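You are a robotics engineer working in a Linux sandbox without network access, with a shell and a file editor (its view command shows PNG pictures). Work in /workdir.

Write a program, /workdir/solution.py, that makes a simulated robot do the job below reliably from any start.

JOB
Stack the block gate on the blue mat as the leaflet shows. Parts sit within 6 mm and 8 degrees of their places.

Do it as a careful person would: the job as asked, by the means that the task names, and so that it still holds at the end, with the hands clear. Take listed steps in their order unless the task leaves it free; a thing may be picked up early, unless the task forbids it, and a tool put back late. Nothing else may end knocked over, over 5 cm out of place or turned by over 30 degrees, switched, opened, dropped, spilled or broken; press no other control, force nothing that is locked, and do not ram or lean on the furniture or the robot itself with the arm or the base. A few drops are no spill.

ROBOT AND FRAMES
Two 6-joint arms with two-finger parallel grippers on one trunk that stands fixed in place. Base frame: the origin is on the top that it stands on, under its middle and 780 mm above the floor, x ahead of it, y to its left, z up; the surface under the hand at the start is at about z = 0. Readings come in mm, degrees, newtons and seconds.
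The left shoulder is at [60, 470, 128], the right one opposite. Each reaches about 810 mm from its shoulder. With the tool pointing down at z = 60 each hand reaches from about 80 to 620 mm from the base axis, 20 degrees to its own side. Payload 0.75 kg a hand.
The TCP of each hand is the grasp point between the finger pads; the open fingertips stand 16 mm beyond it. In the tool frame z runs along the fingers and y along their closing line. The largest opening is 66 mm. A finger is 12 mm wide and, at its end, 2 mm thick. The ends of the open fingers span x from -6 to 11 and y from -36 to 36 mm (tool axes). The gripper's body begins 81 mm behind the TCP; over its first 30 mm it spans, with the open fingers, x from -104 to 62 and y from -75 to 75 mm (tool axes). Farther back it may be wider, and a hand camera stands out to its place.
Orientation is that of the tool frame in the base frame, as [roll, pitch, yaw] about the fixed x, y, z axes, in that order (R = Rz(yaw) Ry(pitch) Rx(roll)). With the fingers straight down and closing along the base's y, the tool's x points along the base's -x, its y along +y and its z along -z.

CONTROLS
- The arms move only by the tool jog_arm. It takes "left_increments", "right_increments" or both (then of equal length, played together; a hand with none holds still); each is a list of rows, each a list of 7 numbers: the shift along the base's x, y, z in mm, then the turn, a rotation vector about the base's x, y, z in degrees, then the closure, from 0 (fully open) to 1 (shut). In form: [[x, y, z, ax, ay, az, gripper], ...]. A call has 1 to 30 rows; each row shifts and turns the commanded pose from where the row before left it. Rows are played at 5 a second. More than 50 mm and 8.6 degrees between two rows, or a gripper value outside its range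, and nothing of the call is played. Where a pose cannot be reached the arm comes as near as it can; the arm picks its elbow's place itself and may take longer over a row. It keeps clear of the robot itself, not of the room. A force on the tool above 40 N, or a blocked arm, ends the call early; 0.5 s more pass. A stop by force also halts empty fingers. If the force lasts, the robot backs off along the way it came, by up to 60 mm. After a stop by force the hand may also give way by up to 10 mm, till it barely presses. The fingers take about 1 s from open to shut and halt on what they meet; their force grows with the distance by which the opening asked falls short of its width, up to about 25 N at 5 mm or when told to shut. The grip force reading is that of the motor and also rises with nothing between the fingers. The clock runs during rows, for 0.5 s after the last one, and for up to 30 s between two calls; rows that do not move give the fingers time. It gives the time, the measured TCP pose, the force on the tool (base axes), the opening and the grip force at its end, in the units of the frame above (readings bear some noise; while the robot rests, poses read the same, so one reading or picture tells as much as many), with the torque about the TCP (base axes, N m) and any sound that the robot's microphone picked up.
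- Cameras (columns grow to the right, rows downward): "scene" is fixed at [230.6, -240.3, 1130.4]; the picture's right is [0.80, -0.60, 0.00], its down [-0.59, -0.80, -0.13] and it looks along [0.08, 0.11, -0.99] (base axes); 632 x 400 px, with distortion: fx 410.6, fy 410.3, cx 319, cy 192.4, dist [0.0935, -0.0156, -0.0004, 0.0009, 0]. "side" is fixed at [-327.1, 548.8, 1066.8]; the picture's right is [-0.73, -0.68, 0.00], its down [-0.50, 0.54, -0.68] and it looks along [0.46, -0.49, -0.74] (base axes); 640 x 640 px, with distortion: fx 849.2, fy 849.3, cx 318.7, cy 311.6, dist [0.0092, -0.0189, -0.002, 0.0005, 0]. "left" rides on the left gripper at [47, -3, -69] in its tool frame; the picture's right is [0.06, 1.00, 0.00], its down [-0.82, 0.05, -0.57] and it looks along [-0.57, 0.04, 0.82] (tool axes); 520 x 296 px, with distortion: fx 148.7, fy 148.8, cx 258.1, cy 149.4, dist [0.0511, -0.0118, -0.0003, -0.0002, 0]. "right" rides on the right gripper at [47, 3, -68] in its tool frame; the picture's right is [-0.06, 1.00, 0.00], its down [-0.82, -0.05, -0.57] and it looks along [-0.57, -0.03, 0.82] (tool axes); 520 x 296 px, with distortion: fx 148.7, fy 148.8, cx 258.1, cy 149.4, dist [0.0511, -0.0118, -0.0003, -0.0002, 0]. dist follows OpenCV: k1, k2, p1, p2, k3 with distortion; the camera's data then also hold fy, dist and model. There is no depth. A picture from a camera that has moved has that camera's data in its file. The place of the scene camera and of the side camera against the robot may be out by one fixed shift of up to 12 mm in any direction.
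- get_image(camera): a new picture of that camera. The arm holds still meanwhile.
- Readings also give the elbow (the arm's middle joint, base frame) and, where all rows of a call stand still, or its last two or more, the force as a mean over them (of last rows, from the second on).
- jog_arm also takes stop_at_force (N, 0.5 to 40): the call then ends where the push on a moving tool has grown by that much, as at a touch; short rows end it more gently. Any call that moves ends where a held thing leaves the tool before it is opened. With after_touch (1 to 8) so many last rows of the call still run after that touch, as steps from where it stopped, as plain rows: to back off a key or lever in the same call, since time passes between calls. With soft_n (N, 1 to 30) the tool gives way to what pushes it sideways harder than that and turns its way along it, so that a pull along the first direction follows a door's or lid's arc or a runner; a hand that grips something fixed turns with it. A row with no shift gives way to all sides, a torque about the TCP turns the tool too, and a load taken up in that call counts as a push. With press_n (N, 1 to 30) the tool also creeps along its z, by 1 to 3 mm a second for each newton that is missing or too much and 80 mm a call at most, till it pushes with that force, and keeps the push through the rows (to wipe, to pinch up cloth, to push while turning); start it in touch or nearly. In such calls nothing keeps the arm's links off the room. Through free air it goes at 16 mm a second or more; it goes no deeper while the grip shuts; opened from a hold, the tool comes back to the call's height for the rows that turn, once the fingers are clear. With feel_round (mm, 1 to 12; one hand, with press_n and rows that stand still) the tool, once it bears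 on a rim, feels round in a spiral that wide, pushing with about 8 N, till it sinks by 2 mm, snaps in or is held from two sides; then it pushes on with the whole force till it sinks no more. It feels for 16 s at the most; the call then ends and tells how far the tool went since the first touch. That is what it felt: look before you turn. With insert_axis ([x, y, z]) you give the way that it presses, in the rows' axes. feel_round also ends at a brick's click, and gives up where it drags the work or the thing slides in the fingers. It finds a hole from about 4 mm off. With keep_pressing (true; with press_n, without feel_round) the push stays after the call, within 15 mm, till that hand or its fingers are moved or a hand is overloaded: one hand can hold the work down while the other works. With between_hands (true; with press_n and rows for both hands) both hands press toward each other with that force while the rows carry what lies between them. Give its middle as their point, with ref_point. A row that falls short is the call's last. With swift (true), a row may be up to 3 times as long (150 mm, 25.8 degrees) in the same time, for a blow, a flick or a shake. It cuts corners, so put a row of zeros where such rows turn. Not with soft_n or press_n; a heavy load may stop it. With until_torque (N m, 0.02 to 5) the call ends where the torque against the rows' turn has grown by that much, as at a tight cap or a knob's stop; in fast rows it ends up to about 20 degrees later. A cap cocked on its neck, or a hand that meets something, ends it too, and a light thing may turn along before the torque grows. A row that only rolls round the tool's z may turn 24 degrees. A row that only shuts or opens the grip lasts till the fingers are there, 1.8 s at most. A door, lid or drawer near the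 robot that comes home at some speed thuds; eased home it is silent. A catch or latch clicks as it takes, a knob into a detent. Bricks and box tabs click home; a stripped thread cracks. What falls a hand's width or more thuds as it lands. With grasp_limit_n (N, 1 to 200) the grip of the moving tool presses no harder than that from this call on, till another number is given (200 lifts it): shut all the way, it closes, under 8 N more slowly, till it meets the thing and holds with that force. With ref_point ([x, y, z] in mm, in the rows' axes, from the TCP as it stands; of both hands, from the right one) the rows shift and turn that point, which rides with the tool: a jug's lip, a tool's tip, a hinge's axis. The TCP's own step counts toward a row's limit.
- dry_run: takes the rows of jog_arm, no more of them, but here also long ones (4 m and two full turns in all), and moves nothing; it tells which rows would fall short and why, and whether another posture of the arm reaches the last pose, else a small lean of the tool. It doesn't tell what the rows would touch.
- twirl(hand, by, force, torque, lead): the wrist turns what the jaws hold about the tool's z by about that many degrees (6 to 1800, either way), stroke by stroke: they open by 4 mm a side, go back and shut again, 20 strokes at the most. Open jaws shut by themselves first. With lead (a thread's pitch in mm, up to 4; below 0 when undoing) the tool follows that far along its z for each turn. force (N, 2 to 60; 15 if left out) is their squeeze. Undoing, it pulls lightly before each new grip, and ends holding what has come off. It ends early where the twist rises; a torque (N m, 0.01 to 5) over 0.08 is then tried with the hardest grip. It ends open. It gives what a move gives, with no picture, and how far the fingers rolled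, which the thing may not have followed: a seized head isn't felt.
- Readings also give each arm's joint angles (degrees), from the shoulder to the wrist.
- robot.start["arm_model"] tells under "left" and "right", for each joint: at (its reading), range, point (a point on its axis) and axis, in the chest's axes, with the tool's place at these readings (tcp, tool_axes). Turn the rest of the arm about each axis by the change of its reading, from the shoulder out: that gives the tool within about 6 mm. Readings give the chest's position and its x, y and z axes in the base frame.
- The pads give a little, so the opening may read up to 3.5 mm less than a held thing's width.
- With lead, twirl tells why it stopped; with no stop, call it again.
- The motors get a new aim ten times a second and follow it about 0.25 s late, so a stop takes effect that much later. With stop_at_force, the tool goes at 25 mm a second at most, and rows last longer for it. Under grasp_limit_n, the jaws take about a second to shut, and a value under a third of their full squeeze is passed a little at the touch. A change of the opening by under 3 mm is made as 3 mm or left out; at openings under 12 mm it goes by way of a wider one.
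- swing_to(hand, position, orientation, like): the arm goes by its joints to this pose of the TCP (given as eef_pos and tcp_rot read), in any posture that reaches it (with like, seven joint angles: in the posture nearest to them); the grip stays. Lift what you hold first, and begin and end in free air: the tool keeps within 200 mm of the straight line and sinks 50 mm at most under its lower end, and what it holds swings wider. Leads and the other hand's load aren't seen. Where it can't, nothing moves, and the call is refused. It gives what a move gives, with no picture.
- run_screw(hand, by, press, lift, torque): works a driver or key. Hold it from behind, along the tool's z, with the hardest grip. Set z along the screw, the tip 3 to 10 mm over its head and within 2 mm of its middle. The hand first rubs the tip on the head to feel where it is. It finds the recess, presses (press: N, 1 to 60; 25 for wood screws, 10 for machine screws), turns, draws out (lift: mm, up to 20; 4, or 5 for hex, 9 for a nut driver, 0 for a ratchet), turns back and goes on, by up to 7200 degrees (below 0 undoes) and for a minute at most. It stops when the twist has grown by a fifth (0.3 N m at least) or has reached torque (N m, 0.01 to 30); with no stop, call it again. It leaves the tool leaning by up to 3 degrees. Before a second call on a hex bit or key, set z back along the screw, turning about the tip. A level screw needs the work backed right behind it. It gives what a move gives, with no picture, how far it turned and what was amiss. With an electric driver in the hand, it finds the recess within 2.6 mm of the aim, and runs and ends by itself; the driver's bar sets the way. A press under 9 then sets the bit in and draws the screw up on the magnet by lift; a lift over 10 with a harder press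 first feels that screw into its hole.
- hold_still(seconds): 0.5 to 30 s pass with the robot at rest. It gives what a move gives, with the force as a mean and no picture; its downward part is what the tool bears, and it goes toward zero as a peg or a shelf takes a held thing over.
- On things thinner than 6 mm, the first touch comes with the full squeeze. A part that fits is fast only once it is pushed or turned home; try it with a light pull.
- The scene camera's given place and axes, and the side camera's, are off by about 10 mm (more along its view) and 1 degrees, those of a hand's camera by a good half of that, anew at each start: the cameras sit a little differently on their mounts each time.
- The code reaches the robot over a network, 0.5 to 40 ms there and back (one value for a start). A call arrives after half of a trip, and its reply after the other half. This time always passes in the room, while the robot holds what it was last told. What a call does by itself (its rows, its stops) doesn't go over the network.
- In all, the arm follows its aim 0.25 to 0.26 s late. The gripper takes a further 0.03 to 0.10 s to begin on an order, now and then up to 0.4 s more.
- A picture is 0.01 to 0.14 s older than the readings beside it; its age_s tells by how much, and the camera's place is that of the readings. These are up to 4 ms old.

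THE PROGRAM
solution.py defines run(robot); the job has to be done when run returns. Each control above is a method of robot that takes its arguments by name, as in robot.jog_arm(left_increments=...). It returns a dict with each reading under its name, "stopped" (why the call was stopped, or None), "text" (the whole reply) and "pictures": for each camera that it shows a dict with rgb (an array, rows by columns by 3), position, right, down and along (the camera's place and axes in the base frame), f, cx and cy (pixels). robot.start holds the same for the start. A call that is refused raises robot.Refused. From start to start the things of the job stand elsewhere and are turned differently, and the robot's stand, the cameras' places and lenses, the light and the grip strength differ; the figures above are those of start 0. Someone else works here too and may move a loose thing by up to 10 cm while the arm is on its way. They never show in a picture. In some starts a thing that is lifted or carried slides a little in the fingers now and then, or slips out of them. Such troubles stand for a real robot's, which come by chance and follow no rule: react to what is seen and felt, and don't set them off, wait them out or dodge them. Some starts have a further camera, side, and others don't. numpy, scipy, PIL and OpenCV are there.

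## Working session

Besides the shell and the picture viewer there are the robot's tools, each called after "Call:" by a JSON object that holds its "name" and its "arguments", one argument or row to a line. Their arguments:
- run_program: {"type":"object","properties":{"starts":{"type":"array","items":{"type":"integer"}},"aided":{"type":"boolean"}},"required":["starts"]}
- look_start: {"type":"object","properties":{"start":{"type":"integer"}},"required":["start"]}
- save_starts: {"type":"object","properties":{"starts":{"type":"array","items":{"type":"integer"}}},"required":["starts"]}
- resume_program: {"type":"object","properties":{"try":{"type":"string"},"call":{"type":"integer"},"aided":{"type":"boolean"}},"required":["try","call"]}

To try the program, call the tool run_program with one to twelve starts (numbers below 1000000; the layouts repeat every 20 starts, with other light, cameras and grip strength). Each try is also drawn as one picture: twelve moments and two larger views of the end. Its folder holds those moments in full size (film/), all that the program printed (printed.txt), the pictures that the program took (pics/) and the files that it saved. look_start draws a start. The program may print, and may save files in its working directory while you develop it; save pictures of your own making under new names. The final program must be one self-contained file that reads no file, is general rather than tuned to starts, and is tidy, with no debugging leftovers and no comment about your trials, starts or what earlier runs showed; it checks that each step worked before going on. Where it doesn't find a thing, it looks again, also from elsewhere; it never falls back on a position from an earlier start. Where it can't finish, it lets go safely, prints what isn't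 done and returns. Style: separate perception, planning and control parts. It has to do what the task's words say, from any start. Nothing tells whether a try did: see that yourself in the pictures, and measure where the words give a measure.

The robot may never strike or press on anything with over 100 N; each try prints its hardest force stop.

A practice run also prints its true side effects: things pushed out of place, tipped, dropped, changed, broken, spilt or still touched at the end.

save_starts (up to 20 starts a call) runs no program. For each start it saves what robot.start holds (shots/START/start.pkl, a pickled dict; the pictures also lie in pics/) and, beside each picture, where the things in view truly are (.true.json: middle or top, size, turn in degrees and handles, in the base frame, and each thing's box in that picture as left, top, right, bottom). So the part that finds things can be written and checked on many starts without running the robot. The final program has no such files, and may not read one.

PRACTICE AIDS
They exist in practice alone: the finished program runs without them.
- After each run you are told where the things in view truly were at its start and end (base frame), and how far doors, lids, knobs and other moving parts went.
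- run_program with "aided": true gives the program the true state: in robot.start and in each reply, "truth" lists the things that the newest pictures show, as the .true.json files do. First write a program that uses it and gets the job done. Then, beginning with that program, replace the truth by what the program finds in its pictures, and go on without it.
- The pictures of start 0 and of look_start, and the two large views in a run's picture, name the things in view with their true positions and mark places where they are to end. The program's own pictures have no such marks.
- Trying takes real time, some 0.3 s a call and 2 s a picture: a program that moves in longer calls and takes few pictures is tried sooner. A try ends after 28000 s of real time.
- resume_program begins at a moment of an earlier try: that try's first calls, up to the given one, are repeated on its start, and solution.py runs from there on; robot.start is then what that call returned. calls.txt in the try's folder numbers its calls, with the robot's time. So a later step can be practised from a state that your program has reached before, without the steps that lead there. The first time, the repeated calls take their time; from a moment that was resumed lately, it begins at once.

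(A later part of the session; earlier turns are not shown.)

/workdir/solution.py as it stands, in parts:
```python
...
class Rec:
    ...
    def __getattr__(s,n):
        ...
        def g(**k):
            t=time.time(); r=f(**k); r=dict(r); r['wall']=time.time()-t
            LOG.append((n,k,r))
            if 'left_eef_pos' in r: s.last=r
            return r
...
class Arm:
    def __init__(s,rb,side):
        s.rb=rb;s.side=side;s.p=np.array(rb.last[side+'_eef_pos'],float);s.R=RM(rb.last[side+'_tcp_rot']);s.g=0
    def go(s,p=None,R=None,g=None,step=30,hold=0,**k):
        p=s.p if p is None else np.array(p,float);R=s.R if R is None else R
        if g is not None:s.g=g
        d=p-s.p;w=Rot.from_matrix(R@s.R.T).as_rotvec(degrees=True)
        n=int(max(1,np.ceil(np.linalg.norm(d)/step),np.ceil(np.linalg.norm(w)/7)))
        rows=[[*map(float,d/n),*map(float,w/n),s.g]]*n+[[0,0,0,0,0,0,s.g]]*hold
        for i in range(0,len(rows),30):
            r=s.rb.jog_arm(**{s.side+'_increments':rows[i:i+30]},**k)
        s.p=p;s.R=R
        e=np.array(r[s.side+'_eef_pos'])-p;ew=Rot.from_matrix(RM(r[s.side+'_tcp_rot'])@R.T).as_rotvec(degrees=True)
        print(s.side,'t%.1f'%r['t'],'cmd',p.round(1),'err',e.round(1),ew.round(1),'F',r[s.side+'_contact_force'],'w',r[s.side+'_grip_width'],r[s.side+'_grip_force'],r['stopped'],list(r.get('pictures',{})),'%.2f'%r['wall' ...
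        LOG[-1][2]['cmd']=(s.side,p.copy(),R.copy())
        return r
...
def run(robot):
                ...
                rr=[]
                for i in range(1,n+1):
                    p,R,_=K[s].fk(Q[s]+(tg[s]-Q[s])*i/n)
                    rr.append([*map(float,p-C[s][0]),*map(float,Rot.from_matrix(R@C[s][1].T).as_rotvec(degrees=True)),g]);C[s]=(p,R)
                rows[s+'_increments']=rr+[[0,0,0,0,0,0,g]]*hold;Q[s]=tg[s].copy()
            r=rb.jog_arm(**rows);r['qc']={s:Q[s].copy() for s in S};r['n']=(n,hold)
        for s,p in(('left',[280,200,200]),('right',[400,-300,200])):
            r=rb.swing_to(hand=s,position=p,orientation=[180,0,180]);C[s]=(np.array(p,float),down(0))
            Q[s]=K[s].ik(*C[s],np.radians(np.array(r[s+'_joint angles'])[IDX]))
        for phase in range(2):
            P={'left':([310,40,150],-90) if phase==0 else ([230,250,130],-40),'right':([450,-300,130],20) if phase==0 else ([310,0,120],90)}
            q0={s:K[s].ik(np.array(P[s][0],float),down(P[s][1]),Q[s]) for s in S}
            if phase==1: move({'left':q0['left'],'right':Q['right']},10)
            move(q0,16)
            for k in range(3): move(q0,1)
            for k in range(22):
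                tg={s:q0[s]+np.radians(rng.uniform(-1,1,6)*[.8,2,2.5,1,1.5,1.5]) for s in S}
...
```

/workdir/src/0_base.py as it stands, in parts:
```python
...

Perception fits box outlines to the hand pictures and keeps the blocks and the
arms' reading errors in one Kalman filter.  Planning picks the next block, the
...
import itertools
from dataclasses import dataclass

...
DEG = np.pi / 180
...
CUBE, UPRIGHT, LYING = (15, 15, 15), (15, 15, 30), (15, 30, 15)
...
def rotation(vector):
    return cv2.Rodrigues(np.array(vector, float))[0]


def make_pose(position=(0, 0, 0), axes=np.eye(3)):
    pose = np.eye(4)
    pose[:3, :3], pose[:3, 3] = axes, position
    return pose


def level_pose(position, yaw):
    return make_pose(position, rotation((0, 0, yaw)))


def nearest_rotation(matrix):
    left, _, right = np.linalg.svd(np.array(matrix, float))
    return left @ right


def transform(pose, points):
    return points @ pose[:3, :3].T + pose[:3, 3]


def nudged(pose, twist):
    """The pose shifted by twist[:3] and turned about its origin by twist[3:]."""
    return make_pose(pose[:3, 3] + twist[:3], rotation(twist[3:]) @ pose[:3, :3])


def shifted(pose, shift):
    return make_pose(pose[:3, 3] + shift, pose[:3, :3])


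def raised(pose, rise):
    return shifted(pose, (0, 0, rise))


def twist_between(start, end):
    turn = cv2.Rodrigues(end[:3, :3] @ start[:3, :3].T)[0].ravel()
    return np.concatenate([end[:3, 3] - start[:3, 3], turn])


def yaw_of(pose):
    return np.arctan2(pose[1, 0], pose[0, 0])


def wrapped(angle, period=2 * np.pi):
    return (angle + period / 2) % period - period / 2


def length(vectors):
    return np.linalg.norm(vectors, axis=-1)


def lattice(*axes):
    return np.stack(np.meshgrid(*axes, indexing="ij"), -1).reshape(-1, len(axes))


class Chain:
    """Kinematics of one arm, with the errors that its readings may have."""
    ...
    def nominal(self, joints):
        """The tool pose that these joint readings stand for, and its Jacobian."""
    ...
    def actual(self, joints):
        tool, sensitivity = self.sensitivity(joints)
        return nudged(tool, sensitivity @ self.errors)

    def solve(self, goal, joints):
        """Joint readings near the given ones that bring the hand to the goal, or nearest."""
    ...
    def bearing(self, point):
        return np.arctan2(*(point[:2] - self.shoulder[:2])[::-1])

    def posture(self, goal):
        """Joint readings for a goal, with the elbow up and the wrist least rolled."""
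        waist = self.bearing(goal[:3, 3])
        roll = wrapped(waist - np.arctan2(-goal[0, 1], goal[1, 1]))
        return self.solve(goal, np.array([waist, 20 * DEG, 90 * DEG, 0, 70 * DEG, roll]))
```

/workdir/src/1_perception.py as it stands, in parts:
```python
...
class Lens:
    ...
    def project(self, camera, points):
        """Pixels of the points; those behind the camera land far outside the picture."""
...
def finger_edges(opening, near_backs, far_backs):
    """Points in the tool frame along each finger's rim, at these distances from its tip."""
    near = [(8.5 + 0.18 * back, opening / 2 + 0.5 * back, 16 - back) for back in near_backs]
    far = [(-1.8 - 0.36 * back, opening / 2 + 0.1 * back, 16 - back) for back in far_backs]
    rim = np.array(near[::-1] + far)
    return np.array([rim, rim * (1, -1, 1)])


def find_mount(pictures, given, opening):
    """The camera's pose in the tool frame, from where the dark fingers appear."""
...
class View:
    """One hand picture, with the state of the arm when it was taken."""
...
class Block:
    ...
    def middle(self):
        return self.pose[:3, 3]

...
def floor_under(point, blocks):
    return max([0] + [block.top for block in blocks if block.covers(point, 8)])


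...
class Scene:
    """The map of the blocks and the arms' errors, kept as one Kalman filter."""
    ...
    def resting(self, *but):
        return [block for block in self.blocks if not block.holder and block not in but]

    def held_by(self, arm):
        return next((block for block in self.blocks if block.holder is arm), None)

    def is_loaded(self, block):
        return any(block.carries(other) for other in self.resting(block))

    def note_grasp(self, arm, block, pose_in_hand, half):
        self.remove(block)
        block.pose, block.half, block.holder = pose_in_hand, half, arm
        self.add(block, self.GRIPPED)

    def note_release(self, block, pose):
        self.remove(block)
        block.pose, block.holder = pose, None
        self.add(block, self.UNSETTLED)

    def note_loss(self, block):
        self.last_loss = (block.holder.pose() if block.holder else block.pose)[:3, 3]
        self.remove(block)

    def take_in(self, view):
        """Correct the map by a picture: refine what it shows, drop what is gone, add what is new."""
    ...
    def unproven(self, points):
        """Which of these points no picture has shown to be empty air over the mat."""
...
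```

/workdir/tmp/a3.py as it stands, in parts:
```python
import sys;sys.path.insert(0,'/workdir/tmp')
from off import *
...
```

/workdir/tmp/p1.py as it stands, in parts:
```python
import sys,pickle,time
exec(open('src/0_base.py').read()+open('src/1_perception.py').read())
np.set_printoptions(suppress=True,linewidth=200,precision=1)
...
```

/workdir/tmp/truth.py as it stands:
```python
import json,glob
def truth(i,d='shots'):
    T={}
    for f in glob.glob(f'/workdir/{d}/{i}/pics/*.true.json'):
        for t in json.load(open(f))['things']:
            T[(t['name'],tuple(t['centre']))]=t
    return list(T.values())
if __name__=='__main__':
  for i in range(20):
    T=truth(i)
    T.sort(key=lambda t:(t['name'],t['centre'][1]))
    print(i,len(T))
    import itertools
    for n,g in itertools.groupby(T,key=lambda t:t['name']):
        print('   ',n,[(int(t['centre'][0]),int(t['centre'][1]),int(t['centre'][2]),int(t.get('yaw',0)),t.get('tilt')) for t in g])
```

```bash
cd /workdir/src; cat > 2_planning.py <<'E'
# ================================================================== planning

PINCH = np.array([3.0, 0, 8])       # the point of the tool frame that is put on a block
WIDE, NARROW, FULL = 52, 43, 66     # openings
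HOVER = 75                          # height of the first look above a grip
CARRY_FLOOR = 80                    # the lowest point of a travelling hand or block
SITE = np.array([300.0, 10, 0])     # where both hands reach a gate well


def hand_pose(point, heading, lean):
    """Fingers down on the point, leaning towards the camera's side."""
    axes = rotation((0, 0, heading)) @ rotation((0, -lean, 0)) @ np.diag([-1.0, 1, -1])
    return make_pose(point - axes @ PINCH, axes)


def grip_on(pose, half, heading, lean, by_end):
    """The hand on a resting block: near the top of an upright one, else by middle or end."""
    point = pose[:3, 3] + (0, 0, 12 * (half == UPRIGHT))
    if by_end and half == LYING:
        point = point - 12 * np.array([np.cos(heading), np.sin(heading), 0])
    return hand_pose(point, heading, lean)


def box_points(half):
    return lattice(*[np.linspace(-size, size, 1 + size // 5) for size in half])


def hand_points(arm, opening):
    """Points on the fingers, their bases, the gripper's body and the camera."""
    finger = np.array([(x, opening / 2 + y, 16 - back)
                       for back in (0, 5, 10, 16, 23, 30, 38, 46, 54)
                       for x in np.linspace(-1.8 - 0.36 * back, 8.5 + 0.18 * back, 3)
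                       for y in (0.1 * back, 2 + 0.5 * back)])
    bases = lattice(np.linspace(-28, 32, 5), np.linspace(-1, 1, 9) * (opening / 2 + 36), (-45, -63))
    body = lattice(np.linspace(-104, 62, 11), np.linspace(-75, 75, 10), (-81,))
    sides = lattice((-104, 62), np.linspace(-75, 75, 10), (-96, -111, -135))
    camera = arm.mount[:3, 3] + lattice((-12, 12), (-20, 0, 20), (-12, 12))
    return np.vstack([finger, finger * (1, -1, 1), bases, body, sides, camera])


def clearance(points, blocks):
    """The least distance from the points to the blocks, taken as standing on the mat."""
    least = np.inf
    for block in blocks:
        local = (points - block.middle) @ block.pose[:3, :3]
        beyond = np.column_stack([np.abs(local[:, :2]), local[:, 2]]) - block.half
        least = min(least, (length(np.maximum(beyond, 0)) + np.minimum(beyond.max(1), 0)).min())
    return least


def strain(arm, hand):
    """A cost for the posture that a hand pose needs; infinite if there is no good one."""
    joints = arm.chain.posture(hand)
    _, _, elbow, forearm, pitch, roll = joints / DEG
    miss = twist_between(arm.chain.actual(joints), hand)
    near_points = transform(hand, np.vstack([lattice((-104, 62), (-75, 0, 75), (-81,)), (0, 0, -200)]))
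    cramped = length(near_points[:, :2] - arm.chain.shoulder[:2]).min() < 105
    if (length(miss[:3]) > 0.5 or length(miss[3:]) > 0.5 * DEG or cramped
            or not 36 < elbow < 160 or pitch < 15 or abs(forearm) > 100 or abs(roll) > 140):
        return np.inf
    return max(0, 62 - elbow) + 2 * max(0, elbow - 140) + 0.1 * abs(roll)


def risk(scene, arm, hand, opening, but):
    """A cost for what the hand might touch at a pose or on its way down there."""
    points = transform(hand, hand_points(arm, opening))
    room = clearance(points, scene.resting(but))
    if room < 0 or points[:, 2].min() < 1:
        return np.inf
    low = transform(hand, hand_points(arm, opening + 8))
    low = low[(low[:, 2] > 8) & (low[:, 2] < 66)]
    return 0.8 * max(0, 11 - room) ** 2 + 2.0 * scene.unproven(low).sum()


def reach_cost(arm, hand, rise):
    return 0.5 * strain(arm, hand) + 0.5 * strain(arm, raised(hand, rise))


@dataclass(eq=False)
class Slot:
    colour: str
    half: tuple
    place: np.ndarray           # in the gate's frame, whose y runs along the row
    tries: int = 0

    @property
    def outward(self):
        """The way along the row away from a close neighbour; zero where there is none."""
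        offset = self.place[1]
        return np.sign(offset) * (abs(offset) in (31, 78))


class Gate:
    """The leaflet's places, counted from the green cube that stands at the site."""

    EASE = 1.0                  # widens the leaflet's narrow gaps
    GOOD, PASSABLE = (3.0, 3.5 * DEG), (5.2, 7 * DEG)

    def __init__(self, scene):
        self.scene, self.begun = scene, 0
        self.slots = [Slot(colour, half, np.array([0.0, offset, height]))
                      for colour, half, height, offsets in LEAFLET for offset in offsets]
        self.frame = make_pose(SITE)
        self.follow_anchor(65, 20 * DEG)

    def follow_anchor(self, distance=6, angle=8 * DEG):
        anchor = self.occupant(self.slots[0], (distance, angle))
        if anchor:
            self.frame = level_pose(anchor.middle * (1, 1, 0), wrapped(yaw_of(anchor.pose), np.pi / 2))

    def pose(self, slot):
        return self.frame @ make_pose(slot.place + (0, self.EASE * slot.outward, 0))

    def occupant(self, slot, limits):
        place = transform(self.frame, slot.place)
        period = np.pi if slot.half == LYING else np.pi / 2
        for block in sorted(self.scene.resting(), key=lambda block: length(block.middle - place)):
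            turn = wrapped(yaw_of(block.pose) - yaw_of(self.frame), period)
            if ((block.colour, block.half) == (slot.colour, slot.half)
                    and length(block.middle - place) < limits[0] and abs(turn) < limits[1]):
                return block
        return None

    def seated(self):
        """The slots that are filled, with their blocks; the newest must sit well."""
        filled = {}
        for index, slot in enumerate(self.slots):
            exacting = index >= self.begun and slot.tries < 3
            block = self.occupant(slot, self.GOOD if exacting else self.PASSABLE)
            if block:
                filled[slot] = block
        return filled

    def empty_slots(self):
        seated = self.seated()
        return [slot for slot in self.slots if slot not in seated]

    def begin(self, slot):
        slot.tries += 1
        self.begun = max(self.begun, self.slots.index(slot))

    def spares(self):
        seated = list(self.seated().values())
        return [block for block in self.scene.resting(*seated) if block.colour != "other"]

    def in_the_way(self, slot):
        """The job's blocks that lie in the slot, above it or where the fingers must go."""
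        pose, spares = self.pose(slot), self.spares()
        body = transform(pose, box_points(slot.half) * (1, 1, 0.9))
        fingers = transform(pose, lattice(np.linspace(-45, 45, 10), (-12, 0, 12), (slot.half[2] - 20,)))
        return [block for block in self.scene.resting() if block.colour != "other" and (
            clearance(np.vstack([body, fingers]), [block]) < 1 if block in spares
            else block.foot > pose[2, 3] and clearance(body, [block]) < -3)]

    def lacks_blocks(self):
        have = [block.colour for block in self.scene.blocks]
        need = [slot.colour for slot in self.slots]
        return any(have.count(colour) < need.count(colour) for colour in need)


@dataclass(eq=False)
class Move:
    cost: float
    arm: object
    block: Block
    grip: np.ndarray            # the hand, in the frame of the block as it lies now
    opening: float
    risk: float
    goal: np.ndarray
    half: tuple                 # the block's shape at the goal
    in_hand: np.ndarray         # the goal's frame as the hand will hold it
    slot: Slot = None


def plan_transfer(scene, blocks, goals, half, failed_grips):
    """The cheapest arm, block, grip and goal, or None."""
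    moves = []
    for arm, block in itertools.product(scene.arms, blocks):
        uprighting = block.half != half
        leans = [(40, -50), (46, -44)] if uprighting else [(0, 0), (10, 10), (20, 20), (30, 30)]
        for pick_lean, put_lean in leans:
            grips = grip_options(scene, arm, block, pick_lean * DEG, uprighting, failed_grips)
            pick = min(grips, key=lambda option: option[0])
            if pick[0] == np.inf:
                continue
            put = min(put_options(scene, arm, block, goals, half, put_lean * DEG),
                      key=lambda option: option[0])
            _, grip, opening, danger = pick
            _, goal, hand = put
            cost = (pick[0] + put[0] + 0.4 * pick_lean + 0.05 * length(goal[:3, 3] - block.middle)
                    - 0.2 * np.sign(arm.chain.shoulder[1]) * goal[1, 3])
            moves.append(Move(cost, arm, block, np.linalg.inv(block.pose) @ grip, opening, danger,
                              goal, half, np.linalg.inv(hand) @ goal))
    return min((move for move in moves if move.cost < np.inf), key=lambda move: move.cost, default=None)


def grip_options(scene, arm, block, lean, by_end, failed_grips):
    yield (np.inf,)
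    if length(block.middle[:2] - arm.chain.shoulder[:2]) > 720:
        return
    for quarter in (1, 3) if block.half == LYING else range(4):
        heading = yaw_of(block.pose) + quarter * np.pi / 2
        grip = grip_on(block.pose, block.half, heading, lean, by_end)
        cost = reach_cost(arm, grip, 50)
        cost += 25 * sum(length(twist_between(grip, failed) * np.repeat([1, 100], 3)) < 14
                         for failed in failed_grips)
        if cost < np.inf:
            for opening in (WIDE, NARROW):
                danger = risk(scene, arm, grip, opening, block)
                yield cost + danger + (WIDE - opening), grip, opening, danger


def put_options(scene, arm, block, goals, half, lean):
    for goal, turn in itertools.product(goals, (-np.pi / 2, np.pi / 2)):
        hand = grip_on(goal, half, yaw_of(goal) + turn, lean, False)
        cost = reach_cost(arm, hand, 45)
        if cost < np.inf:
            cost += risk(scene, arm, hand, NARROW, block)
        yield cost, goal, hand


def free_goals(scene, gate, near, half, but):
    """Poses on the clearest stretches of bare mat near a point, away from the gate."""
    disc = np.array([(radius * np.cos(angle), radius * np.sin(angle), 6)
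                     for radius in (0, 25, 45) for angle in np.arange(0, 360, 45) * DEG])
    rated = []
    for spot in lattice(np.arange(170, 520, 30.0), np.arange(-440, 360, 30.0), (0,)):
        if abs(spot[1] - gate.frame[1, 3]) > 160 and length(spot - near) < 420:
            room = clearance(spot + disc, scene.resting(but))
            if room > 0:
                rated.append((length(spot - near) - 4 * min(room, 40)
                              + 30 * scene.unproven(spot + disc).sum(), tuple(spot)))
    return [level_pose(np.add(spot, (0, 0, half[2])), yaw * DEG)
            for _, spot in sorted(rated)[:4] for yaw in (0, 45, 90, 135)]


def plan_aside(scene, gate, block, failed_grips):
    """A move onto bare mat; a fallen pillar is stood up if there is room for that."""
    for half in dict.fromkeys([UPRIGHT if block.colour == "blue" else block.half, block.half]):
        goals = free_goals(scene, gate, block.middle, half, block)
        move = goals and plan_transfer(scene, [block], goals, half, failed_grips)
        if move:
            return move
    return None


def plan_for_slot(scene, gate, slot, failed_grips):
    """The move that fills the slot, or else one that prepares for it; None if there is none."""
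    blockers = gate.in_the_way(slot)
    spares = [block for block in gate.spares() if block.colour == slot.colour]
    ready = [block for block in spares if block.half == slot.half and not scene.is_loaded(block)
             and all(blocker is block for blocker in blockers)]
    move = plan_transfer(scene, ready, [gate.pose(slot)], slot.half, failed_grips)
    if move:
        move.slot = slot
        return move
    crowd = [other for other in gate.spares()
             if any(length(other.middle - block.middle) < 70 for block in spares)]
    fallen = [block for block in spares if block.half != slot.half]
    for block in sorted(blockers or fallen + crowd, key=lambda block: -block.top):
        move = not scene.is_loaded(block) and plan_aside(scene, gate, block, failed_grips)
        if move:
            return move
    return None


def plan_put_down(scene, gate, arm, block):
    """A goal on bare mat for the block in the hand, as it sits there now; or None."""
    options = []
    for goal in free_goals(scene, gate, arm.pose()[:3, 3] * (1, 1, 0), block.half, block):
        for turned in (goal, nudged(goal, (0, 0, 0, 0, 0, np.pi))):
            hand = turned @ np.linalg.inv(block.pose)
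            options.append((reach_cost(arm, hand, 45) + risk(scene, arm, hand, NARROW, block), turned))
    cost, goal = min(options, key=lambda option: option[0], default=(np.inf, None))
    return goal if cost < np.inf else None


def moving_points(scene, arm, opening):
    """Points on the hand and on what it holds, in the tool frame."""
    points, block = hand_points(arm, opening), scene.held_by(arm)
    return np.vstack([points, transform(block.pose, box_points(block.half))]) if block else points


def sweep(points, start, end):
    """The points all along a straight move."""
    way = twist_between(start, end)
    steps = 2 + int((length(way[:3]) + 60 * length(way[3:])) / 15)
    return np.vstack([transform(nudged(start, share * way), points) for share in np.linspace(0, 1, steps)])


def passing_rise(scene, points, start, end):
    """How far a level move must be raised to pass over the blocks."""
    swept = sweep(points, start, end)
    return next(rise for rise in itertools.count(16, 6)
                if clearance(swept + (0, 0, rise), scene.resting()) > 13)


def plan_route(scene, arm, goal, opening):
    """Up, across and down to the goal, as low as is safe."""
    points, start = moving_points(scene, arm, opening), arm.pose()
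    for floor in range(CARRY_FLOOR, 240, 20):
        ends = [raised(end, max(0, floor - transform(end, points)[:, 2].min())) for end in (start, goal)]
        if clearance(sweep(points, *ends), scene.resting()) > 12:
            break
    return ends + [goal]


def plan_viewpoint(scene, arms, spot, distance=175):
    """An arm and a hand pose that look down on a spot of the table, or None."""
    options = []
    for arm, lean in itertools.product(arms, np.array([0, 12, 24, 36]) * DEG):
        hand = hand_pose(np.array([*spot[:2], 15.0]), arm.chain.bearing(spot), lean)
        hand = shifted(hand, -distance * hand[:3, 2])
        while clearance(transform(hand, hand_points(arm, FULL)), scene.resting()) < 25:
            hand = shifted(hand, -10 * hand[:3, 2])
        options.append((strain(arm, hand) + 0.5 * lean / DEG
                        + 0.1 * length(spot[:2] - arm.chain.shoulder[:2]), arm, hand))
    cost, arm, hand = min(options, key=lambda option: option[0])
    return (arm, hand) if cost < np.inf else None


E
cat > 3_control.py <<'E'
# =================================================================== control

class Setback(Exception):
    """A step went otherwise than planned; the builder looks again and replans."""


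class Arm:
    """Drives one arm by its joints, and commands past their friction."""

    def __init__(self, robot, side):
        self.robot, self.side = robot, side
        self.chain = Chain(robot.start, side)
        self.mount = make_pose((47, 0, -69))    # until the fingers have shown better
        self.closure = 0.0
        self.aim = None                         # the commanded pose, where it is known
        self.direction = np.zeros(6)            # each joint's last way, from -1 to 1
        self.trim = np.zeros((2, 6))            # the learnt part of the lag, by direction
        self._read(robot.start)

    def pose(self):
        return self.chain.actual(self.joints)

    def is_gripping(self):
        return self.closure > 0.9 and 24 < self.opening < 34

    def picture(self):
        return self.robot.get_image(camera=self.side)["pictures"][self.side]

    def move(self, *goals, pace=36.0, learn=True):
        """Take the hand through the goals in straight lines, at pace mm a row."""
        start, joints, legs = self.joints, self.joints, []
        for goal in goals:
            way = twist_between(self.chain.actual(joints), goal)
            if goal is goals[-1] or length(way[:3]) > 2:
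                legs.append([self._row(step) for step in self._line(joints, goal, pace)])
                joints = legs[-1][-1][0]
        self._play([[row for _, parts in leg for row in parts] for leg in legs] + [[self._still()]])
        moved = (np.abs(self.direction) == 1) & (np.abs(joints - start) > 0.08 * DEG)
        if length(self.pose()[:3, 3] - self.chain.actual(joints)[:3, 3]) > 20:
            self.aim = None
            raise Setback("the hand did not get where it was sent")
        if learn:
            miss = np.clip(joints - self.joints, -0.6 * DEG, 0.6 * DEG)
            self.trim[(self.direction > 0).astype(int), np.arange(6)] += 0.7 * miss * moved

    def set_opening(self, opening):
        """Open or shut the fingers, and wait until they have stopped."""
        self.closure = float(1 - opening / FULL)
        for _ in range(3):
            self._play([[self._still()]])
            if self.opening > opening - 3 if opening else self.opening < 34:
                return

    def take_over(self, rise):
        """Lift the hand and restate its command, which is unknown at first and after a stop."""
        inward = (self.chain.shoulder - self.pose()[:3, 3])[:2] * 0.001 * max(0, rise - 45)
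        steps = 1 + int(rise / 20)
        self._read(self.robot.jog_arm(**{self.side + "_increments": [
            [*(inward / steps).tolist(), float(rise / steps), 0, 0, 0, self.closure]] * steps}))
        aim = self.chain.nominal(self.joints + self._lag(self.joints, np.zeros(6)))[0]
        angles = Rotation.from_matrix(aim[:3, :3]).as_euler("xyz", degrees=True)
        reply = self.robot.swing_to(hand=self.side, position=aim[:3, 3].tolist(),
                                    orientation=angles.tolist(), like=self.reading)
        self._read(reply)
        self.aim, self.direction = aim, np.zeros(6)

    def _line(self, joints, goal, pace):
        """Joint readings along a straight line that starts and ends gently."""
        start = self.chain.actual(joints)
        way = twist_between(start, goal)
        far = length(way[3:]) > 20 * DEG or length(way[:3]) > 120
        end = self.chain.posture(goal) if far else self.chain.solve(goal, joints)
        rows = max(length(way[:3]) / pace, length(way[3:]) / (6.5 * DEG),
                   np.abs(end - joints).max() / (9 * DEG))
        count = int(np.ceil(rows + min(1.5, 2 * rows)))
        index = np.arange(max(count, 1))
        speeds = np.minimum(1, np.minimum(0.45 + 0.55 * index, 0.3 + 0.4 * index[::-1]))
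        for share in np.cumsum(speeds)[:-1] / speeds.sum():
            between = joints + share * (end - joints)
            axes = self.chain.actual(between)[:3, :3] if far else nudged(start, share * way)[:3, :3]
            yield self.chain.solve(make_pose(start[:3, 3] + share * way[:3], axes), between)
        yield end

    def _lag(self, joints, direction):
        """How far the command must lead each joint that last moved this way."""
        lever = length(self.chain.nominal(joints)[0][:2, 3] - self.chain.shoulder[:2])
        lifting = np.clip(0.9 + 0.007 * (lever - 340), 0.4, 2.6)
        back = np.array([-0.15, -lifting, -1.0, -0.17, -0.2, -0.15]) * DEG + self.trim[0]
        forth = np.array([0.15, -0.2, -0.15, 0.17, 0.2, 0.15]) * DEG + self.trim[1]
        return back + (forth - back) * (direction + 1) / 2

    def _row(self, joints):
        """The rows that take the command on to these joint readings."""
        self.direction = np.clip(self.direction + (joints - self.planned) / (0.04 * DEG), -1, 1)
        aim = self.chain.nominal(joints + self._lag(joints, self.direction))[0]
        step = twist_between(self.aim, aim) / np.repeat([1, DEG], 3)
        parts = 1 + int(max(length(step[:3]) / 49, length(step[3:]) / 8.4))
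        self.aim, self.planned = aim, joints
        return joints, [[*(step / parts).tolist(), self.closure]] * parts

    def _still(self):
        return [0, 0, 0, 0, 0, 0, self.closure]

    def _play(self, legs):
        """Send the legs in as few calls as possible, breaking between legs if need be."""
        calls = [[]]
        for leg in legs:
            if len(calls[-1]) + len(leg) > 30:
                calls.append([])
            calls[-1] += leg
        for rows in calls:
            for first in range(0, len(rows), 30):
                reply = self.robot.jog_arm(**{self.side + "_increments": rows[first:first + 30]})
                self._read(reply)
                if reply["stopped"]:
                    self.aim = None
                    raise Setback(reply["stopped"])

    def _read(self, reply):
        """Take the joints from a reply, refined by its finer reading of the tool."""
        self.reading = list(reply[self.side + "_joint angles"])
        joints = np.array(self.reading)[Chain.MOVING] * DEG
        axes = Rotation.from_euler("xyz", reply[self.side + "_tcp_rot"], degrees=True).as_matrix()
        tool, jacobian = self.chain.nominal(joints)
        weight = np.repeat([1 / 0.15, 1 / (0.05 * DEG)], 3)
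        miss = weight * twist_between(tool, make_pose(reply[self.side + "_eef_pos"], axes))
        rows = jacobian * weight[:, None]
        self.joints = self.planned = joints + np.linalg.solve(
            rows.T @ rows + np.eye(6) / (0.04 * DEG) ** 2, rows.T @ miss)
        self.opening = reply[self.side + "_grip_width"]


class Builder:
    """Carries out the plan, and checks each step with the cameras."""

    # Spots of the mat that each hand looks at first, and then where else to look.
    SURVEY = {"left": ((210, 310), (330, 290), (340, 200), (220, 200), (290, 100), (300, 10)),
              "right": ((280, -400), (440, -380), (560, -270), (420, -240), (280, -260),
                        (430, -120), (300, -10))}
    SEARCH = lattice(np.arange(160, 700, 125.0), np.arange(-540, 460, 140.0))
    MOST_MOVES = 50

    def __init__(self, robot):
        self.robot = robot
        self.arms = [Arm(robot, side) for side in ("left", "right")]
        self.scene = Scene(self.arms)
        self.gate = None
        self.failed_grips = []

    def build(self):
        """Fill the slots in order until the gate has passed an inspection, or nothing helps."""
        self.survey()
        inspected = searched = False
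        for _ in range(self.MOST_MOVES):
            try:
                self.recover()
                if self.gate.lacks_blocks() and not searched:
                    self.search()
                    searched = True
                empty = self.gate.empty_slots()
                if not empty:
                    if inspected:
                        return
                    self.inspect()
                    inspected = True
                    continue
                move = plan_for_slot(self.scene, self.gate, empty[0], self.failed_grips)
                if not move:
                    if inspected:
                        return
                    self.inspect()
                    inspected, searched = True, False
                    continue
                inspected = False
                searched = searched and self.gate.lacks_blocks()
                self.pick(move)
                self.place(move.arm, move.goal, move.slot)
            except Setback as setback:
                print("Trying again:", setback)

    def survey(self):
        """Look over the mat with each hand, which also shows how its camera sits."""
        for arm in self.arms:
            arm.take_over(max(20, 230 - arm.pose()[2, 3]))
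            arm.move(self.rest_pose(arm))
        for arm in self.arms:
            shots = []
            for spot in self.SURVEY[arm.side]:
                viewpoint = plan_viewpoint(self.scene, [arm], np.array(spot, float))
                if viewpoint:
                    arm.move(viewpoint[1])
                    shots.append((arm.picture(), arm.joints))
            picture, joints = shots[-1]
            axes = nearest_rotation([picture[key] for key in ("right", "down", "along")]).T
            given = np.linalg.inv(arm.chain.nominal(joints)[0]) @ make_pose(picture["position"], axes)
            arm.mount = find_mount([picture for picture, _ in shots], given, arm.opening)
            for picture, joints in shots:
                self.scene.take_in(View(picture, arm, joints, arm.opening))
            if arm is not self.arms[-1]:
                arm.move(self.rest_pose(arm))
        self.gate = Gate(self.scene)

    def look(self, arm):
        self.check_hold(arm)
        self.scene.take_in(View(arm.picture(), arm, arm.joints, arm.opening))
        self.gate.follow_anchor()

    def look_at(self, spot, arms, distance=175):
        viewpoint = plan_viewpoint(self.scene, arms, spot, distance)
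        if viewpoint:
            self.travel(*viewpoint, FULL)
            self.look(viewpoint[0])

    def search(self):
        """Look for missing blocks, outwards from where one was last missed."""
        centre = (SITE if self.scene.last_loss is None else self.scene.last_loss)[:2]
        ring = [centre + 90 * np.array([np.cos(angle), np.sin(angle)])
                for angle in np.arange(0, 360, 90) * DEG]
        for spot in [centre, *ring, *sorted(self.SEARCH, key=lambda spot: length(spot - centre))]:
            if not self.gate.lacks_blocks():
                return
            self.look_at(spot, self.arms)

    def inspect(self):
        """Look at both ends of the gate."""
        for arm in self.arms:
            offset = 85 * np.sign(arm.chain.shoulder[1])
            self.look_at(transform(self.gate.frame, np.array([0, offset, 0])), [arm], 205)

    def rest_pose(self, arm):
        point = np.array([280, 340 * np.sign(arm.chain.shoulder[1]), 215])
        return hand_pose(point, arm.chain.bearing(point), 0)

    def park(self, arm):
        rest = self.rest_pose(arm)
        if length(arm.pose()[:3, 3] - rest[:3, 3]) > 30:
            arm.move(*plan_route(self.scene, arm, rest, arm.opening))

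    def travel(self, arm, goal, opening=None):
        """Go to the goal over everything, with the other arm out of the way."""
        for other in self.arms:
            if other is not arm:
                self.park(other)
        route = plan_route(self.scene, arm, goal, max(opening or 0, arm.opening))
        if opening and opening > arm.opening + 2 and route[0][2, 3] > arm.pose()[2, 3] + 10:
            arm.move(route.pop(0))
        if opening:
            arm.closure = float(1 - opening / FULL)
        arm.move(*route)

    def pick(self, move):
        """Look at the block twice on the way down, grasp it and lift it."""
        arm, block = move.arm, move.block
        self.travel(arm, raised(block.pose @ move.grip, HOVER), move.opening)
        for rise in (36, 0):
            self.look(arm)
            grip = block.pose @ move.grip
            if not block.in_sight or block not in self.scene.blocks:
                self.failed_grips.append(grip)
                if block in self.scene.blocks:
                    self.scene.note_loss(block)
                raise Setback("the block is not where it was")
            if risk(self.scene, arm, grip, move.opening, block) > move.risk + 25:
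                raise Setback("something is in the way of the grip")
            aside = grip[:3, 3] - arm.pose()[:3, 3]
            if length(aside[:2]) > 3:
                arm.move(raised(grip, -aside[2]), pace=20)
            arm.move(raised(grip, rise), pace=20)
        if length(arm.pose()[:3, 3] - grip[:3, 3]) > 2.5:
            arm.move(grip)
        hand = arm.pose()
        arm.set_opening(0)
        if not arm.is_gripping():
            self.failed_grips.append(grip)
            self.scene.note_loss(block)
            arm.set_opening(move.opening)
            raise Setback("the fingers did not close on the block")
        if move.slot:
            self.gate.begin(move.slot)
        self.scene.note_grasp(arm, block, squeezed(np.linalg.inv(hand) @ grip @ move.in_hand), move.half)
        arm.move(raised(hand, 40), pace=20)
        self.look(arm)

    def place(self, arm, goal, slot=None):
        """Bring the held block in from the camera's side, lower it by sight and let go."""
        block = self.scene.held_by(arm)

        def target(shift):
            pose = self.gate.pose(slot) if slot else goal
            return shifted(pose @ np.linalg.inv(block.pose), shift)

        def check():
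            self.look(arm)
            hand = target(0)
            if slot and (self.gate.in_the_way(slot) or self.gate.empty_slots()[0] is not slot):
                raise Setback("the gate has changed")
            if strain(arm, hand) + risk(self.scene, arm, hand, NARROW, block) == np.inf:
                raise Setback("the block cannot be set down as it is held")

        up = np.array([0, 0, 1.0])
        back = target(0)[:3, 0] * (1, 1, 0)
        back *= (90 if slot else 0) / length(back)
        ease = self.gate.frame[:3, 1] * 4 * slot.outward if slot else 0 * up
        rise = passing_rise(self.scene, moving_points(self.scene, arm, 30), target(back), target(ease))
        self.travel(arm, target(back + (rise + 10) * up))
        check()
        if slot:
            arm.move(target(ease + rise * up), pace=25)
            check()
            if length((target(ease)[:3, 3] - arm.pose()[:3, 3])[:2]) > 2:
                arm.move(target(ease + rise * up))
        arm.move(target(ease + 8 * up), pace=15)
        check()
        for gap in (5, 3, 2, 2):
            arm.move(target(gap * up))
            miss = twist_between(arm.pose() @ block.pose, target(0) @ block.pose)
            if length(miss[:2]) < 0.7 and abs(miss[5]) < DEG:
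                break
        self.check_hold(arm)
        arm.move(target(-1.0 * up), learn=False)
        gap = arm.pose()[2, 3] - target(0)[2, 3]
        if gap > 1:
            arm.move(target(-(1.0 + gap) * up), learn=False)
        self.release(arm, target(0)[:3] @ block.pose[:, 3])

    def release(self, arm, expected):
        """Open the fingers, back off upwards and see where the block has come to rest."""
        self.check_hold(arm)
        block, hand = self.scene.held_by(arm), arm.pose()
        roomy = risk(self.scene, arm, hand, WIDE, block) < 15
        pose = hand @ block.pose
        self.scene.note_release(block, level_pose((*pose[:2, 3], expected[2].round()), yaw_of(pose)))
        arm.set_opening(WIDE if roomy else NARROW)
        arm.move(raised(hand, 45), pace=15)
        self.look(arm)

    def check_hold(self, arm):
        if self.scene.held_by(arm) and not arm.is_gripping():
            raise Setback("the block has slipped out of the fingers")

    def recover(self):
        """Bring both arms back to a known command, with empty hands."""
        for arm in self.arms:
            block = self.scene.held_by(arm)
            lost = block and not arm.is_gripping()
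            if lost:
                self.scene.note_loss(block)
            if arm.aim is None:
                arm.take_over(45)
            if lost:
                arm.set_opening(WIDE)
                self.look(arm)
            elif block:
                self.look(arm)
                goal = plan_put_down(self.scene, self.gate, arm, block)
                if goal is not None:
                    self.place(arm, goal)
                else:
                    self.let_go(arm)

    def let_go(self, arm):
        """Lower the held block straight down until it touches, and leave it there."""
        block = self.scene.held_by(arm)
        corners = transform(arm.pose() @ block.pose, box_points(block.half))
        floor = max(floor_under(corner, self.scene.resting()) for corner in corners)
        arm.move(raised(arm.pose(), floor + 1 - corners[:, 2].min()), pace=12, learn=False)
        self.scene.note_loss(block)
        arm.set_opening(NARROW)
        arm.move(raised(arm.pose(), 60), pace=15)

    def finish(self):
        """Leave the hands empty and clear of the gate, and say what is not done."""
        for step in (self.recover, self.recover, *(partial(self.park, arm) for arm in self.arms)):
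            try:
                step()
            except (Setback, self.robot.Refused) as trouble:
                print("While clearing the hands:", trouble)
        empty = self.gate.empty_slots() if self.gate else None
        if empty is None:
            print("Not done: the mat could not be surveyed.")
        elif empty:
            print("Not done:", ", ".join(f"the {slot.colour} block {slot.place[1]:.0f} mm along the row "
                                         f"and {slot.place[2]:.0f} mm up" for slot in empty))
        else:
            print("The gate is stacked.")


def squeezed(pose):
    """A block's pose in the tool frame once the fingers have centred and squared it."""
    axis = pose[:3, np.abs(pose[1, :3]).argmax()]
    turn = np.cross(axis * np.sign(axis[1]), (0, 1, 0))
    return nudged(pose, np.concatenate([(0, -pose[1, 3], 0), turn]))


def run(robot):
    builder = Builder(robot)
    try:
        builder.build()
    except (Setback, robot.Refused) as trouble:
        print("Stopped:", trouble)
    builder.finish()
E
sed -i 's/^from dataclasses import dataclass/from dataclasses import dataclass\nfrom functools import partial/' 0_base.py
cat > 9_dev.py <<'E'


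# ---------------------------------------------------------------- development log
import pickle as _pickle, time as _time, traceback as _tb
_LOG = []; _EV = []; _run = run; _B = []
class _Rec:
    def __init__(s, robot):
        s.r = robot; s.start = robot.start; s.Refused = robot.Refused
        _LOG.append(('start', {}, {k: v for k, v in robot.start.items() if k != 'pictures'}))
    def __getattr__(s, n):
        f = getattr(s.r, n)
        def g(**k):
            try: r = f(**k)
            except s.Refused as e:
                _LOG.append((n, k, {'refused': str(e)})); raise
            d = {a: b for a, b in r.items() if a != 'text' or r.get('stopped')}
            if r.get('pictures'): d['pictures'] = {c: {a: b for a, b in p.items() if a != 'rgb'} for c, p in r['pictures'].items()}
            _LOG.append((n, k, d)); return r
        return g
def _wrap(cls, name, after):
    f = getattr(cls, name)
    def g(self, *a, **k):
        r = f(self, *a, **k); _EV.append((len(_LOG), name, after(self, *a, **k))); return r
    setattr(cls, name, g)
_wrap(Scene, 'take_in', lambda s, v: dict(side=v.arm.side, hand=v.arm.chain.actual(v.joints), blocks=[(b.colour, b.half, b.pose.copy(), bool(b.holder), b.in_sight, id(b)) for b in s.blocks]))
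_wrap(Arm, 'move', lambda s, *g, **k: dict(side=s.side, goal=g[-1], hand=s.pose(), q=s.joints, aim=s.aim, dir=s.direction.copy(), trim=s.trim.copy(), k=k))
_wrap(Scene, 'note_release', lambda s, b, p: dict(pose=p, colour=b.colour))
_wrap(Scene, 'note_loss', lambda s, b: dict(at=s.last_loss, colour=b.colour, held=bool(b.holder)))
_wrap(Builder, 'pick', lambda s, m: dict(side=m.arm.side, cost=m.cost, risk=m.risk, opening=m.opening, slot=m.slot and m.slot.place, grip=m.grip, frame=s.gate.frame))
def run(robot):
    try: _run(_Rec(robot))
    except Exception: print(_tb.format_exc()[-900:])
    finally: _pickle.dump((_LOG, _EV), open('log.pkl', 'wb'))
E
cat > ../mk.sh <<'E'
#!/bin/sh
cd /workdir
if [ "$1" = final ]; then cat src/[0-3]_*.py > solution.py; else cat src/[0-3]_*.py src/9_dev.py $1 > solution.py; fi
python3 -m py_compile solution.py && wc -l solution.py
E
chmod +x ../mk.sh; ../mk.sh; df -h /workdir | tail -1; ls ../runs/005_start2 ../runs/005_start2/pics | head -30; head -12 ../runs/005_start2/calls.txt | cut -c1-150
```

```text
1517 solution.py
/dev/vda        252G  2.0G   80G   3% /
../runs/005_start2:
calls.txt
film
film.png
log.pkl
pics
printed.txt
solution.py

../runs/005_start2/pics:
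000_left.json
000_left.png
000_right.json
000_right.png
000_scene.json
000_scene.png
000_side.json
000_side.png
044_left.json
044_left.png
045_right.json
045_right.png
047_left.json
047_left.png
048_right.json
048_right.png
051_left.json
051_left.png
052_right.json
052_right.png
1 1.0 s swing_to
2 2.8 s swing_to
3 6.5 s jog_arm
4 7.3 s jog_arm
5 8.0 s jog_arm
6 8.7 s jog_arm
7 9.4 s jog_arm
8 10.2 s jog_arm
9 11.3 s jog_arm
10 12.0 s jog_arm
11 13.3 s jog_arm
12 14.0 s jog_arm
```

```bash
cd /workdir; cat > tmp/fake.py <<'E'
import sys,pickle,time,os
sys.path.insert(0,'/workdir/tmp')
exec(compile(''.join(open('/workdir/src/'+f).read() for f in('0_base.py','1_perception.py','2_planning.py','3_control.py')),'/workdir/tmp/all.py','exec'))
open('/workdir/tmp/all.py','w').write(''.join(open('/workdir/src/'+f).read() for f in('0_base.py','1_perception.py','2_planning.py','3_control.py')))
from truth import truth
np.set_printoptions(suppress=True,linewidth=200,precision=1)
COL=dict(green=(20,130,30),purple=(150,30,105),blue=(16,16,75),red=(200,22,15),orange=(235,80,25),peg=(220,190,30))
class B:pass
class Fake:
    class Refused(Exception):pass
    def __init__(s,seed,slip=0,move=0,slide=0):
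        s.rng=np.random.default_rng(seed);st=pickle.load(open(f'/workdir/shots/{seed%20}/start.pkl','rb'));s.st=st;s.t=0;s.n=0;s.pics=0;s.slip=slip;s.mv=move;s.slide=slide;s.notes=[]
        s.b=[]
        for t in truth(seed%20):
            b=B();n=t['name'];b.colour=[c for c in COL if c in n][0];b.half=UPRIGHT if b.colour in('blue','peg') else LYING if 'long' in n else CUBE
            b.pose=level_pose(t['centre'],t['yaw']*DEG+(np.pi/2 if b.half==LYING else 0));b.by=None;s.b.append(b)
        s.anchor=min((b for b in s.b if b.colour=='green'),key=lambda b:abs(b.pose[1,3])).pose.copy()
        s.a={}
        for side in('left','right'):
            a=B();a.c=Chain(st,side);a.c.errors=s.rng.normal(size=24)*Chain.SPREAD*.6;a.c.errors[-6:]=0;a.q=np.array(st[side+'_joint angles'])[Chain.MOVING]*DEG;a.qc=a.q.copy();a.aim=a.c.nominal(a.q)[0];a.w=66.;a.g=0
            p=st['pictures'][side];a.p=p;a.m0=np.linalg.inv(a.aim)@make_pose(p['position'],nearest_rotation([p['right'],p['down'],p['along']]).T);a.m=nudged(a.m0,s.rng.normal(size=6)*[4,4,5,.006,.006,.006])
            a.n=Chain(st,side);a.n.limits[0,2]=.1;a.k=s.rng.uniform(.8,1.2,6);s.a[side]=a
        s.start=dict(st,**s.reply())
    def reply(s,stopped=None):
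        r=dict(stopped=stopped,t=s.t)
        for k,a in s.a.items():
            T=a.c.nominal(a.q)[0];r[k+'_eef_pos']=T[:3,3].round(1).tolist();r[k+'_tcp_rot']=Rotation.from_matrix(T[:3,:3]).as_euler('xyz',degrees=True).round(1).tolist()
            r[k+'_joint angles']=np.insert(a.q/DEG,2,0).round(1).tolist();r[k+'_grip_width']=a.w
        return r
    def world(s,b):return b.by.c.actual(b.by.q)@b.pose if b.by else b.pose
    def rest(s,*but):return [Block('green',b.half,b.pose) for b in s.b if not b.by and b not in but]
    def step(s,a):
        a.qc=a.n.solve(a.aim,a.qc);lev=length(a.aim[:2,3]-a.c.shoulder[:2])
        lo=np.array([-.15,-(.9+.007*(lev-340)).clip(.4),-1,-.17,-.2,-.15])*a.k*DEG;hi=np.array([.15,-.2,-.15,.17,.2,.15])*a.k[::-1]*DEG
        qc=np.round(a.qc/(.088*DEG))*.088*DEG;a.q=np.clip(a.q,qc-hi,qc-lo)
    def drop(s,b,far):
        T=s.world(b);b.by=None
        for _ in range(99):
            h=LYING if b.colour=='blue' else b.half;p=T[:3,3]+s.rng.normal(size=3)*far;p[2]=h[2];far+=1
            P=level_pose(p,s.rng.uniform(0,3.14))
            if clearance(transform(P,box_points(h)),s.rest(b))>1:break
        b.pose,b.half=P,h
    def jog_arm(s,**k):
        s.n+=1;(key,rows),=k.items();a=s.a[key.split('_')[0]];assert 1<=len(rows)<=30;s.t+=.5
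        for r in rows:
            assert all(type(x) in(int,float) for x in r),r
            r=np.array(r,float);assert length(r[:3])<=50 and length(r[3:6])<=8.6 and 0<=r[6]<=1,r
            a.aim=nudged(a.aim,np.r_[r[:3],r[3:6]*DEG]);s.step(a);s.t+=.2;H=a.c.actual(a.q);held=next((b for b in s.b if b.by is a),None)
            w=66*(1-r[6])
            if held and w>31:
                T=s.world(held);held.by=None;ax=np.abs(T[2,:3]).argmax();half=UPRIGHT if held.half[ax]==30 else LYING if 30 in held.half else CUBE
                y=T[:3,np.argmax(held.half)] if half==LYING else T[:3,(ax+1)%3]
                fl=floor_under(T[:3,3],[x for x in s.rest(held) if x.top<T[2,3]]);gap=T[2,3]-half[2]-fl
                if abs(gap+1)>3 or abs(T[2,ax])<.995:s.notes.append('release gap %.1f tilt %.0f'%(gap,np.arccos(abs(T[2,ax]))/DEG))
                held.half=half;held.pose=level_pose((*T[:2,3],fl+half[2]),np.arctan2(y[1],y[0])-np.pi/2);held=None
            elif not held and w<30<a.w:
                for b in s.b:
                    L=np.linalg.inv(H)@b.pose
                    if not b.by and (np.abs((PINCH-L[:3,3])@L[:3,:3])<np.array(b.half)).all():
                        if abs(L[1,3])>3:s.notes.append('grip off %.1f'%L[1,3])
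                        b.pose=squeezed(L);b.by=a;held=b;break
            a.w=29. if held else w
            if held and s.world(held)[2,3]>50:
                if s.rng.random()<s.slide:held.pose=shifted(held.pose,(s.rng.normal()*2,0,3));s.notes.append('slide')
                if s.rng.random()<s.slip:s.notes.append('slip '+held.colour);s.drop(held,20);a.w=0;return s.reply('the thing left the tool')
            o=B();o.mount=a.m;c=clearance(transform(H,hand_points(o,max(a.w,30))),[x for x in s.rest() if length(x.middle-H[:3,3])<200])
            if c<-1.5:s.notes.append('HAND HIT %.1f at %s'%(c,H[:3,3]))
            if held:
                c=clearance(transform(s.world(held),box_points(held.half)),[x for x in s.rest() if length(x.middle-H[:3,3])<120])
                if c<-3:s.notes.append('BLOCK HIT %.1f at %s'%(c,H[:3,3]))
            if s.mv and s.pics>14 and not held and H[2,3]<125:
                for b in s.b:
                    if b.colour not in('peg','orange') and length(b.pose[:2,3]-H[:2,3])<15 and abs(b.pose[1,3])>125 and s.mv and s.rng.random()<.3:
                        h=b.half;s.drop(b,45);b.half=h;b.pose[2,3]=h[2];s.mv-=1;s.notes.append('moved '+b.colour)
        return s.reply()
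    def swing_to(s,hand,position,orientation,like):
        a=s.a[hand];a.aim=make_pose(position,Rotation.from_euler('xyz',orientation,degrees=True).as_matrix());s.step(a);s.t+=1;s.n+=1;return s.reply()
    def get_image(s,camera):
        s.pics+=1;s.n+=1;a=s.a[camera];H=a.c.actual(a.q);C=H@a.m;L=Lens(a.p);im=np.empty((888,1560,3),np.uint8);im[:]=(65,135,200)
        def poly(X,c,cam=C):
            X=np.vstack([np.linspace(X[i],X[(i+1)%len(X)],4) for i in range(len(X))])
            if ((X-cam[:3,3])@cam[:3,2]).min()>8:cv2.fillPoly(im,[((L.project(cam,X)*3+1)*16).round().clip(-1e5,1e5).astype(np.int32)],c,shift=4)
        def box(b):
            T=s.world(b);e=(C[:3,3]-T[:3,3])@T[:3,:3];h=np.array(b.half)-.45
            for ax in range(3):
                if abs(e[ax])>h[ax]:
                    X=np.roll(np.array([[1,-1,-1],[1,1,-1],[1,1,1],[1,-1,1.]])*[np.sign(e[ax]),1,1],ax,1)*h;n=T[:3,ax]*np.sign(e[ax])
                    poly(transform(T,X),tuple((np.array(COL[b.colour])*(.58+.42*n[2]+.12*n[0])).tolist()))
        key=lambda b:(s.world(b)[2,3]-b.half[2])*100-length(s.world(b)[:3,3]-C[:3,3])
        for b in sorted([b for b in s.b if not b.by],key=key):box(b)
        for rim in finger_edges(a.w,range(0,52,7),range(0,80,7)):
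            u=L.project(a.m,rim);sd=np.sign(u[0,0]-260)*np.array([1000,0]);u=np.vstack([u,u[-1]+(0,300),u[-1]+sd+(0,300),u[0]+sd]);cv2.fillPoly(im,[((u*3+1)*16).astype(np.int32)],(14,14,16),shift=4)
        for b in s.b:
            if b.by is a:box(b)
        im=cv2.resize(im,(520,296),interpolation=cv2.INTER_AREA);im=cv2.GaussianBlur((im/255.).astype(np.float32)**2.2,(0,0),.6)**(1/2.2)*255
        G=a.c.nominal(a.q)[0]@a.m0;s.last=(im+s.rng.normal(size=im.shape)*1.5).clip(0,255).astype(np.uint8)
        return dict(pictures={camera:dict(a.p,rgb=s.last,position=G[:3,3].tolist(),right=G[:3,0].tolist(),down=G[:3,1].tolist(),along=G[:3,2].tolist())})
    def score(s):
        g=min((b for b in s.b if b.colour=='green'),key=lambda b:length(b.pose[:3,3]-s.anchor[:3,3]));F=level_pose(g.pose[:3,3]*(1,1,0),wrapped(yaw_of(g.pose),np.pi/2))
        return np.array([min(length(b.pose[:3,3]-transform(F,np.array([0,o,z]))) for b in s.b if b.colour==c) for c,h,z,os_ in LEAFLET for o in os_])
if __name__=='__main__':
    exec(os.environ.get('X',''))
    kw=eval('dict(%s)'%sys.argv[1])
    for seed in map(int,sys.argv[2:]):
        f=Fake(seed,**kw);t=time.time();run(f);print(seed,'sim %.0f'%f.t,'calls',f.n,'pics',f.pics,'wall %.0f'%(time.time()-t),f.score(),f.notes[:12],flush=True)
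E
export OMP_NUM_THREADS=1 OPENBLAS_NUM_THREADS=1; timeout 500 python3 tmp/fake.py "" 0 2>&1 | tail -20
```

```text
Not done: the green block -78 mm along the row and 15 mm up, the blue block 46 mm along the row and 60 mm up, the blue block 0 mm along the row and 60 mm up, the blue block -46 mm along the row and 60 mm up, the red block 31 mm along the row and 105 mm up, the red block -31 mm along the row and 105 mm up, the green block 0 mm along the row and 135 mm up, the purple block 46 mm along the row and 135 mm up, the purple block -46 mm along the row and 135 mm up, the green block 0 mm along the row and 165 mm up
0 sim 834 calls 891 pics 316 wall 203 [  0.    1.1   0.5   0.6  78.  176.7 141.8 114.9 312.7 256.7 120.  120.  120.  150. ] []
```

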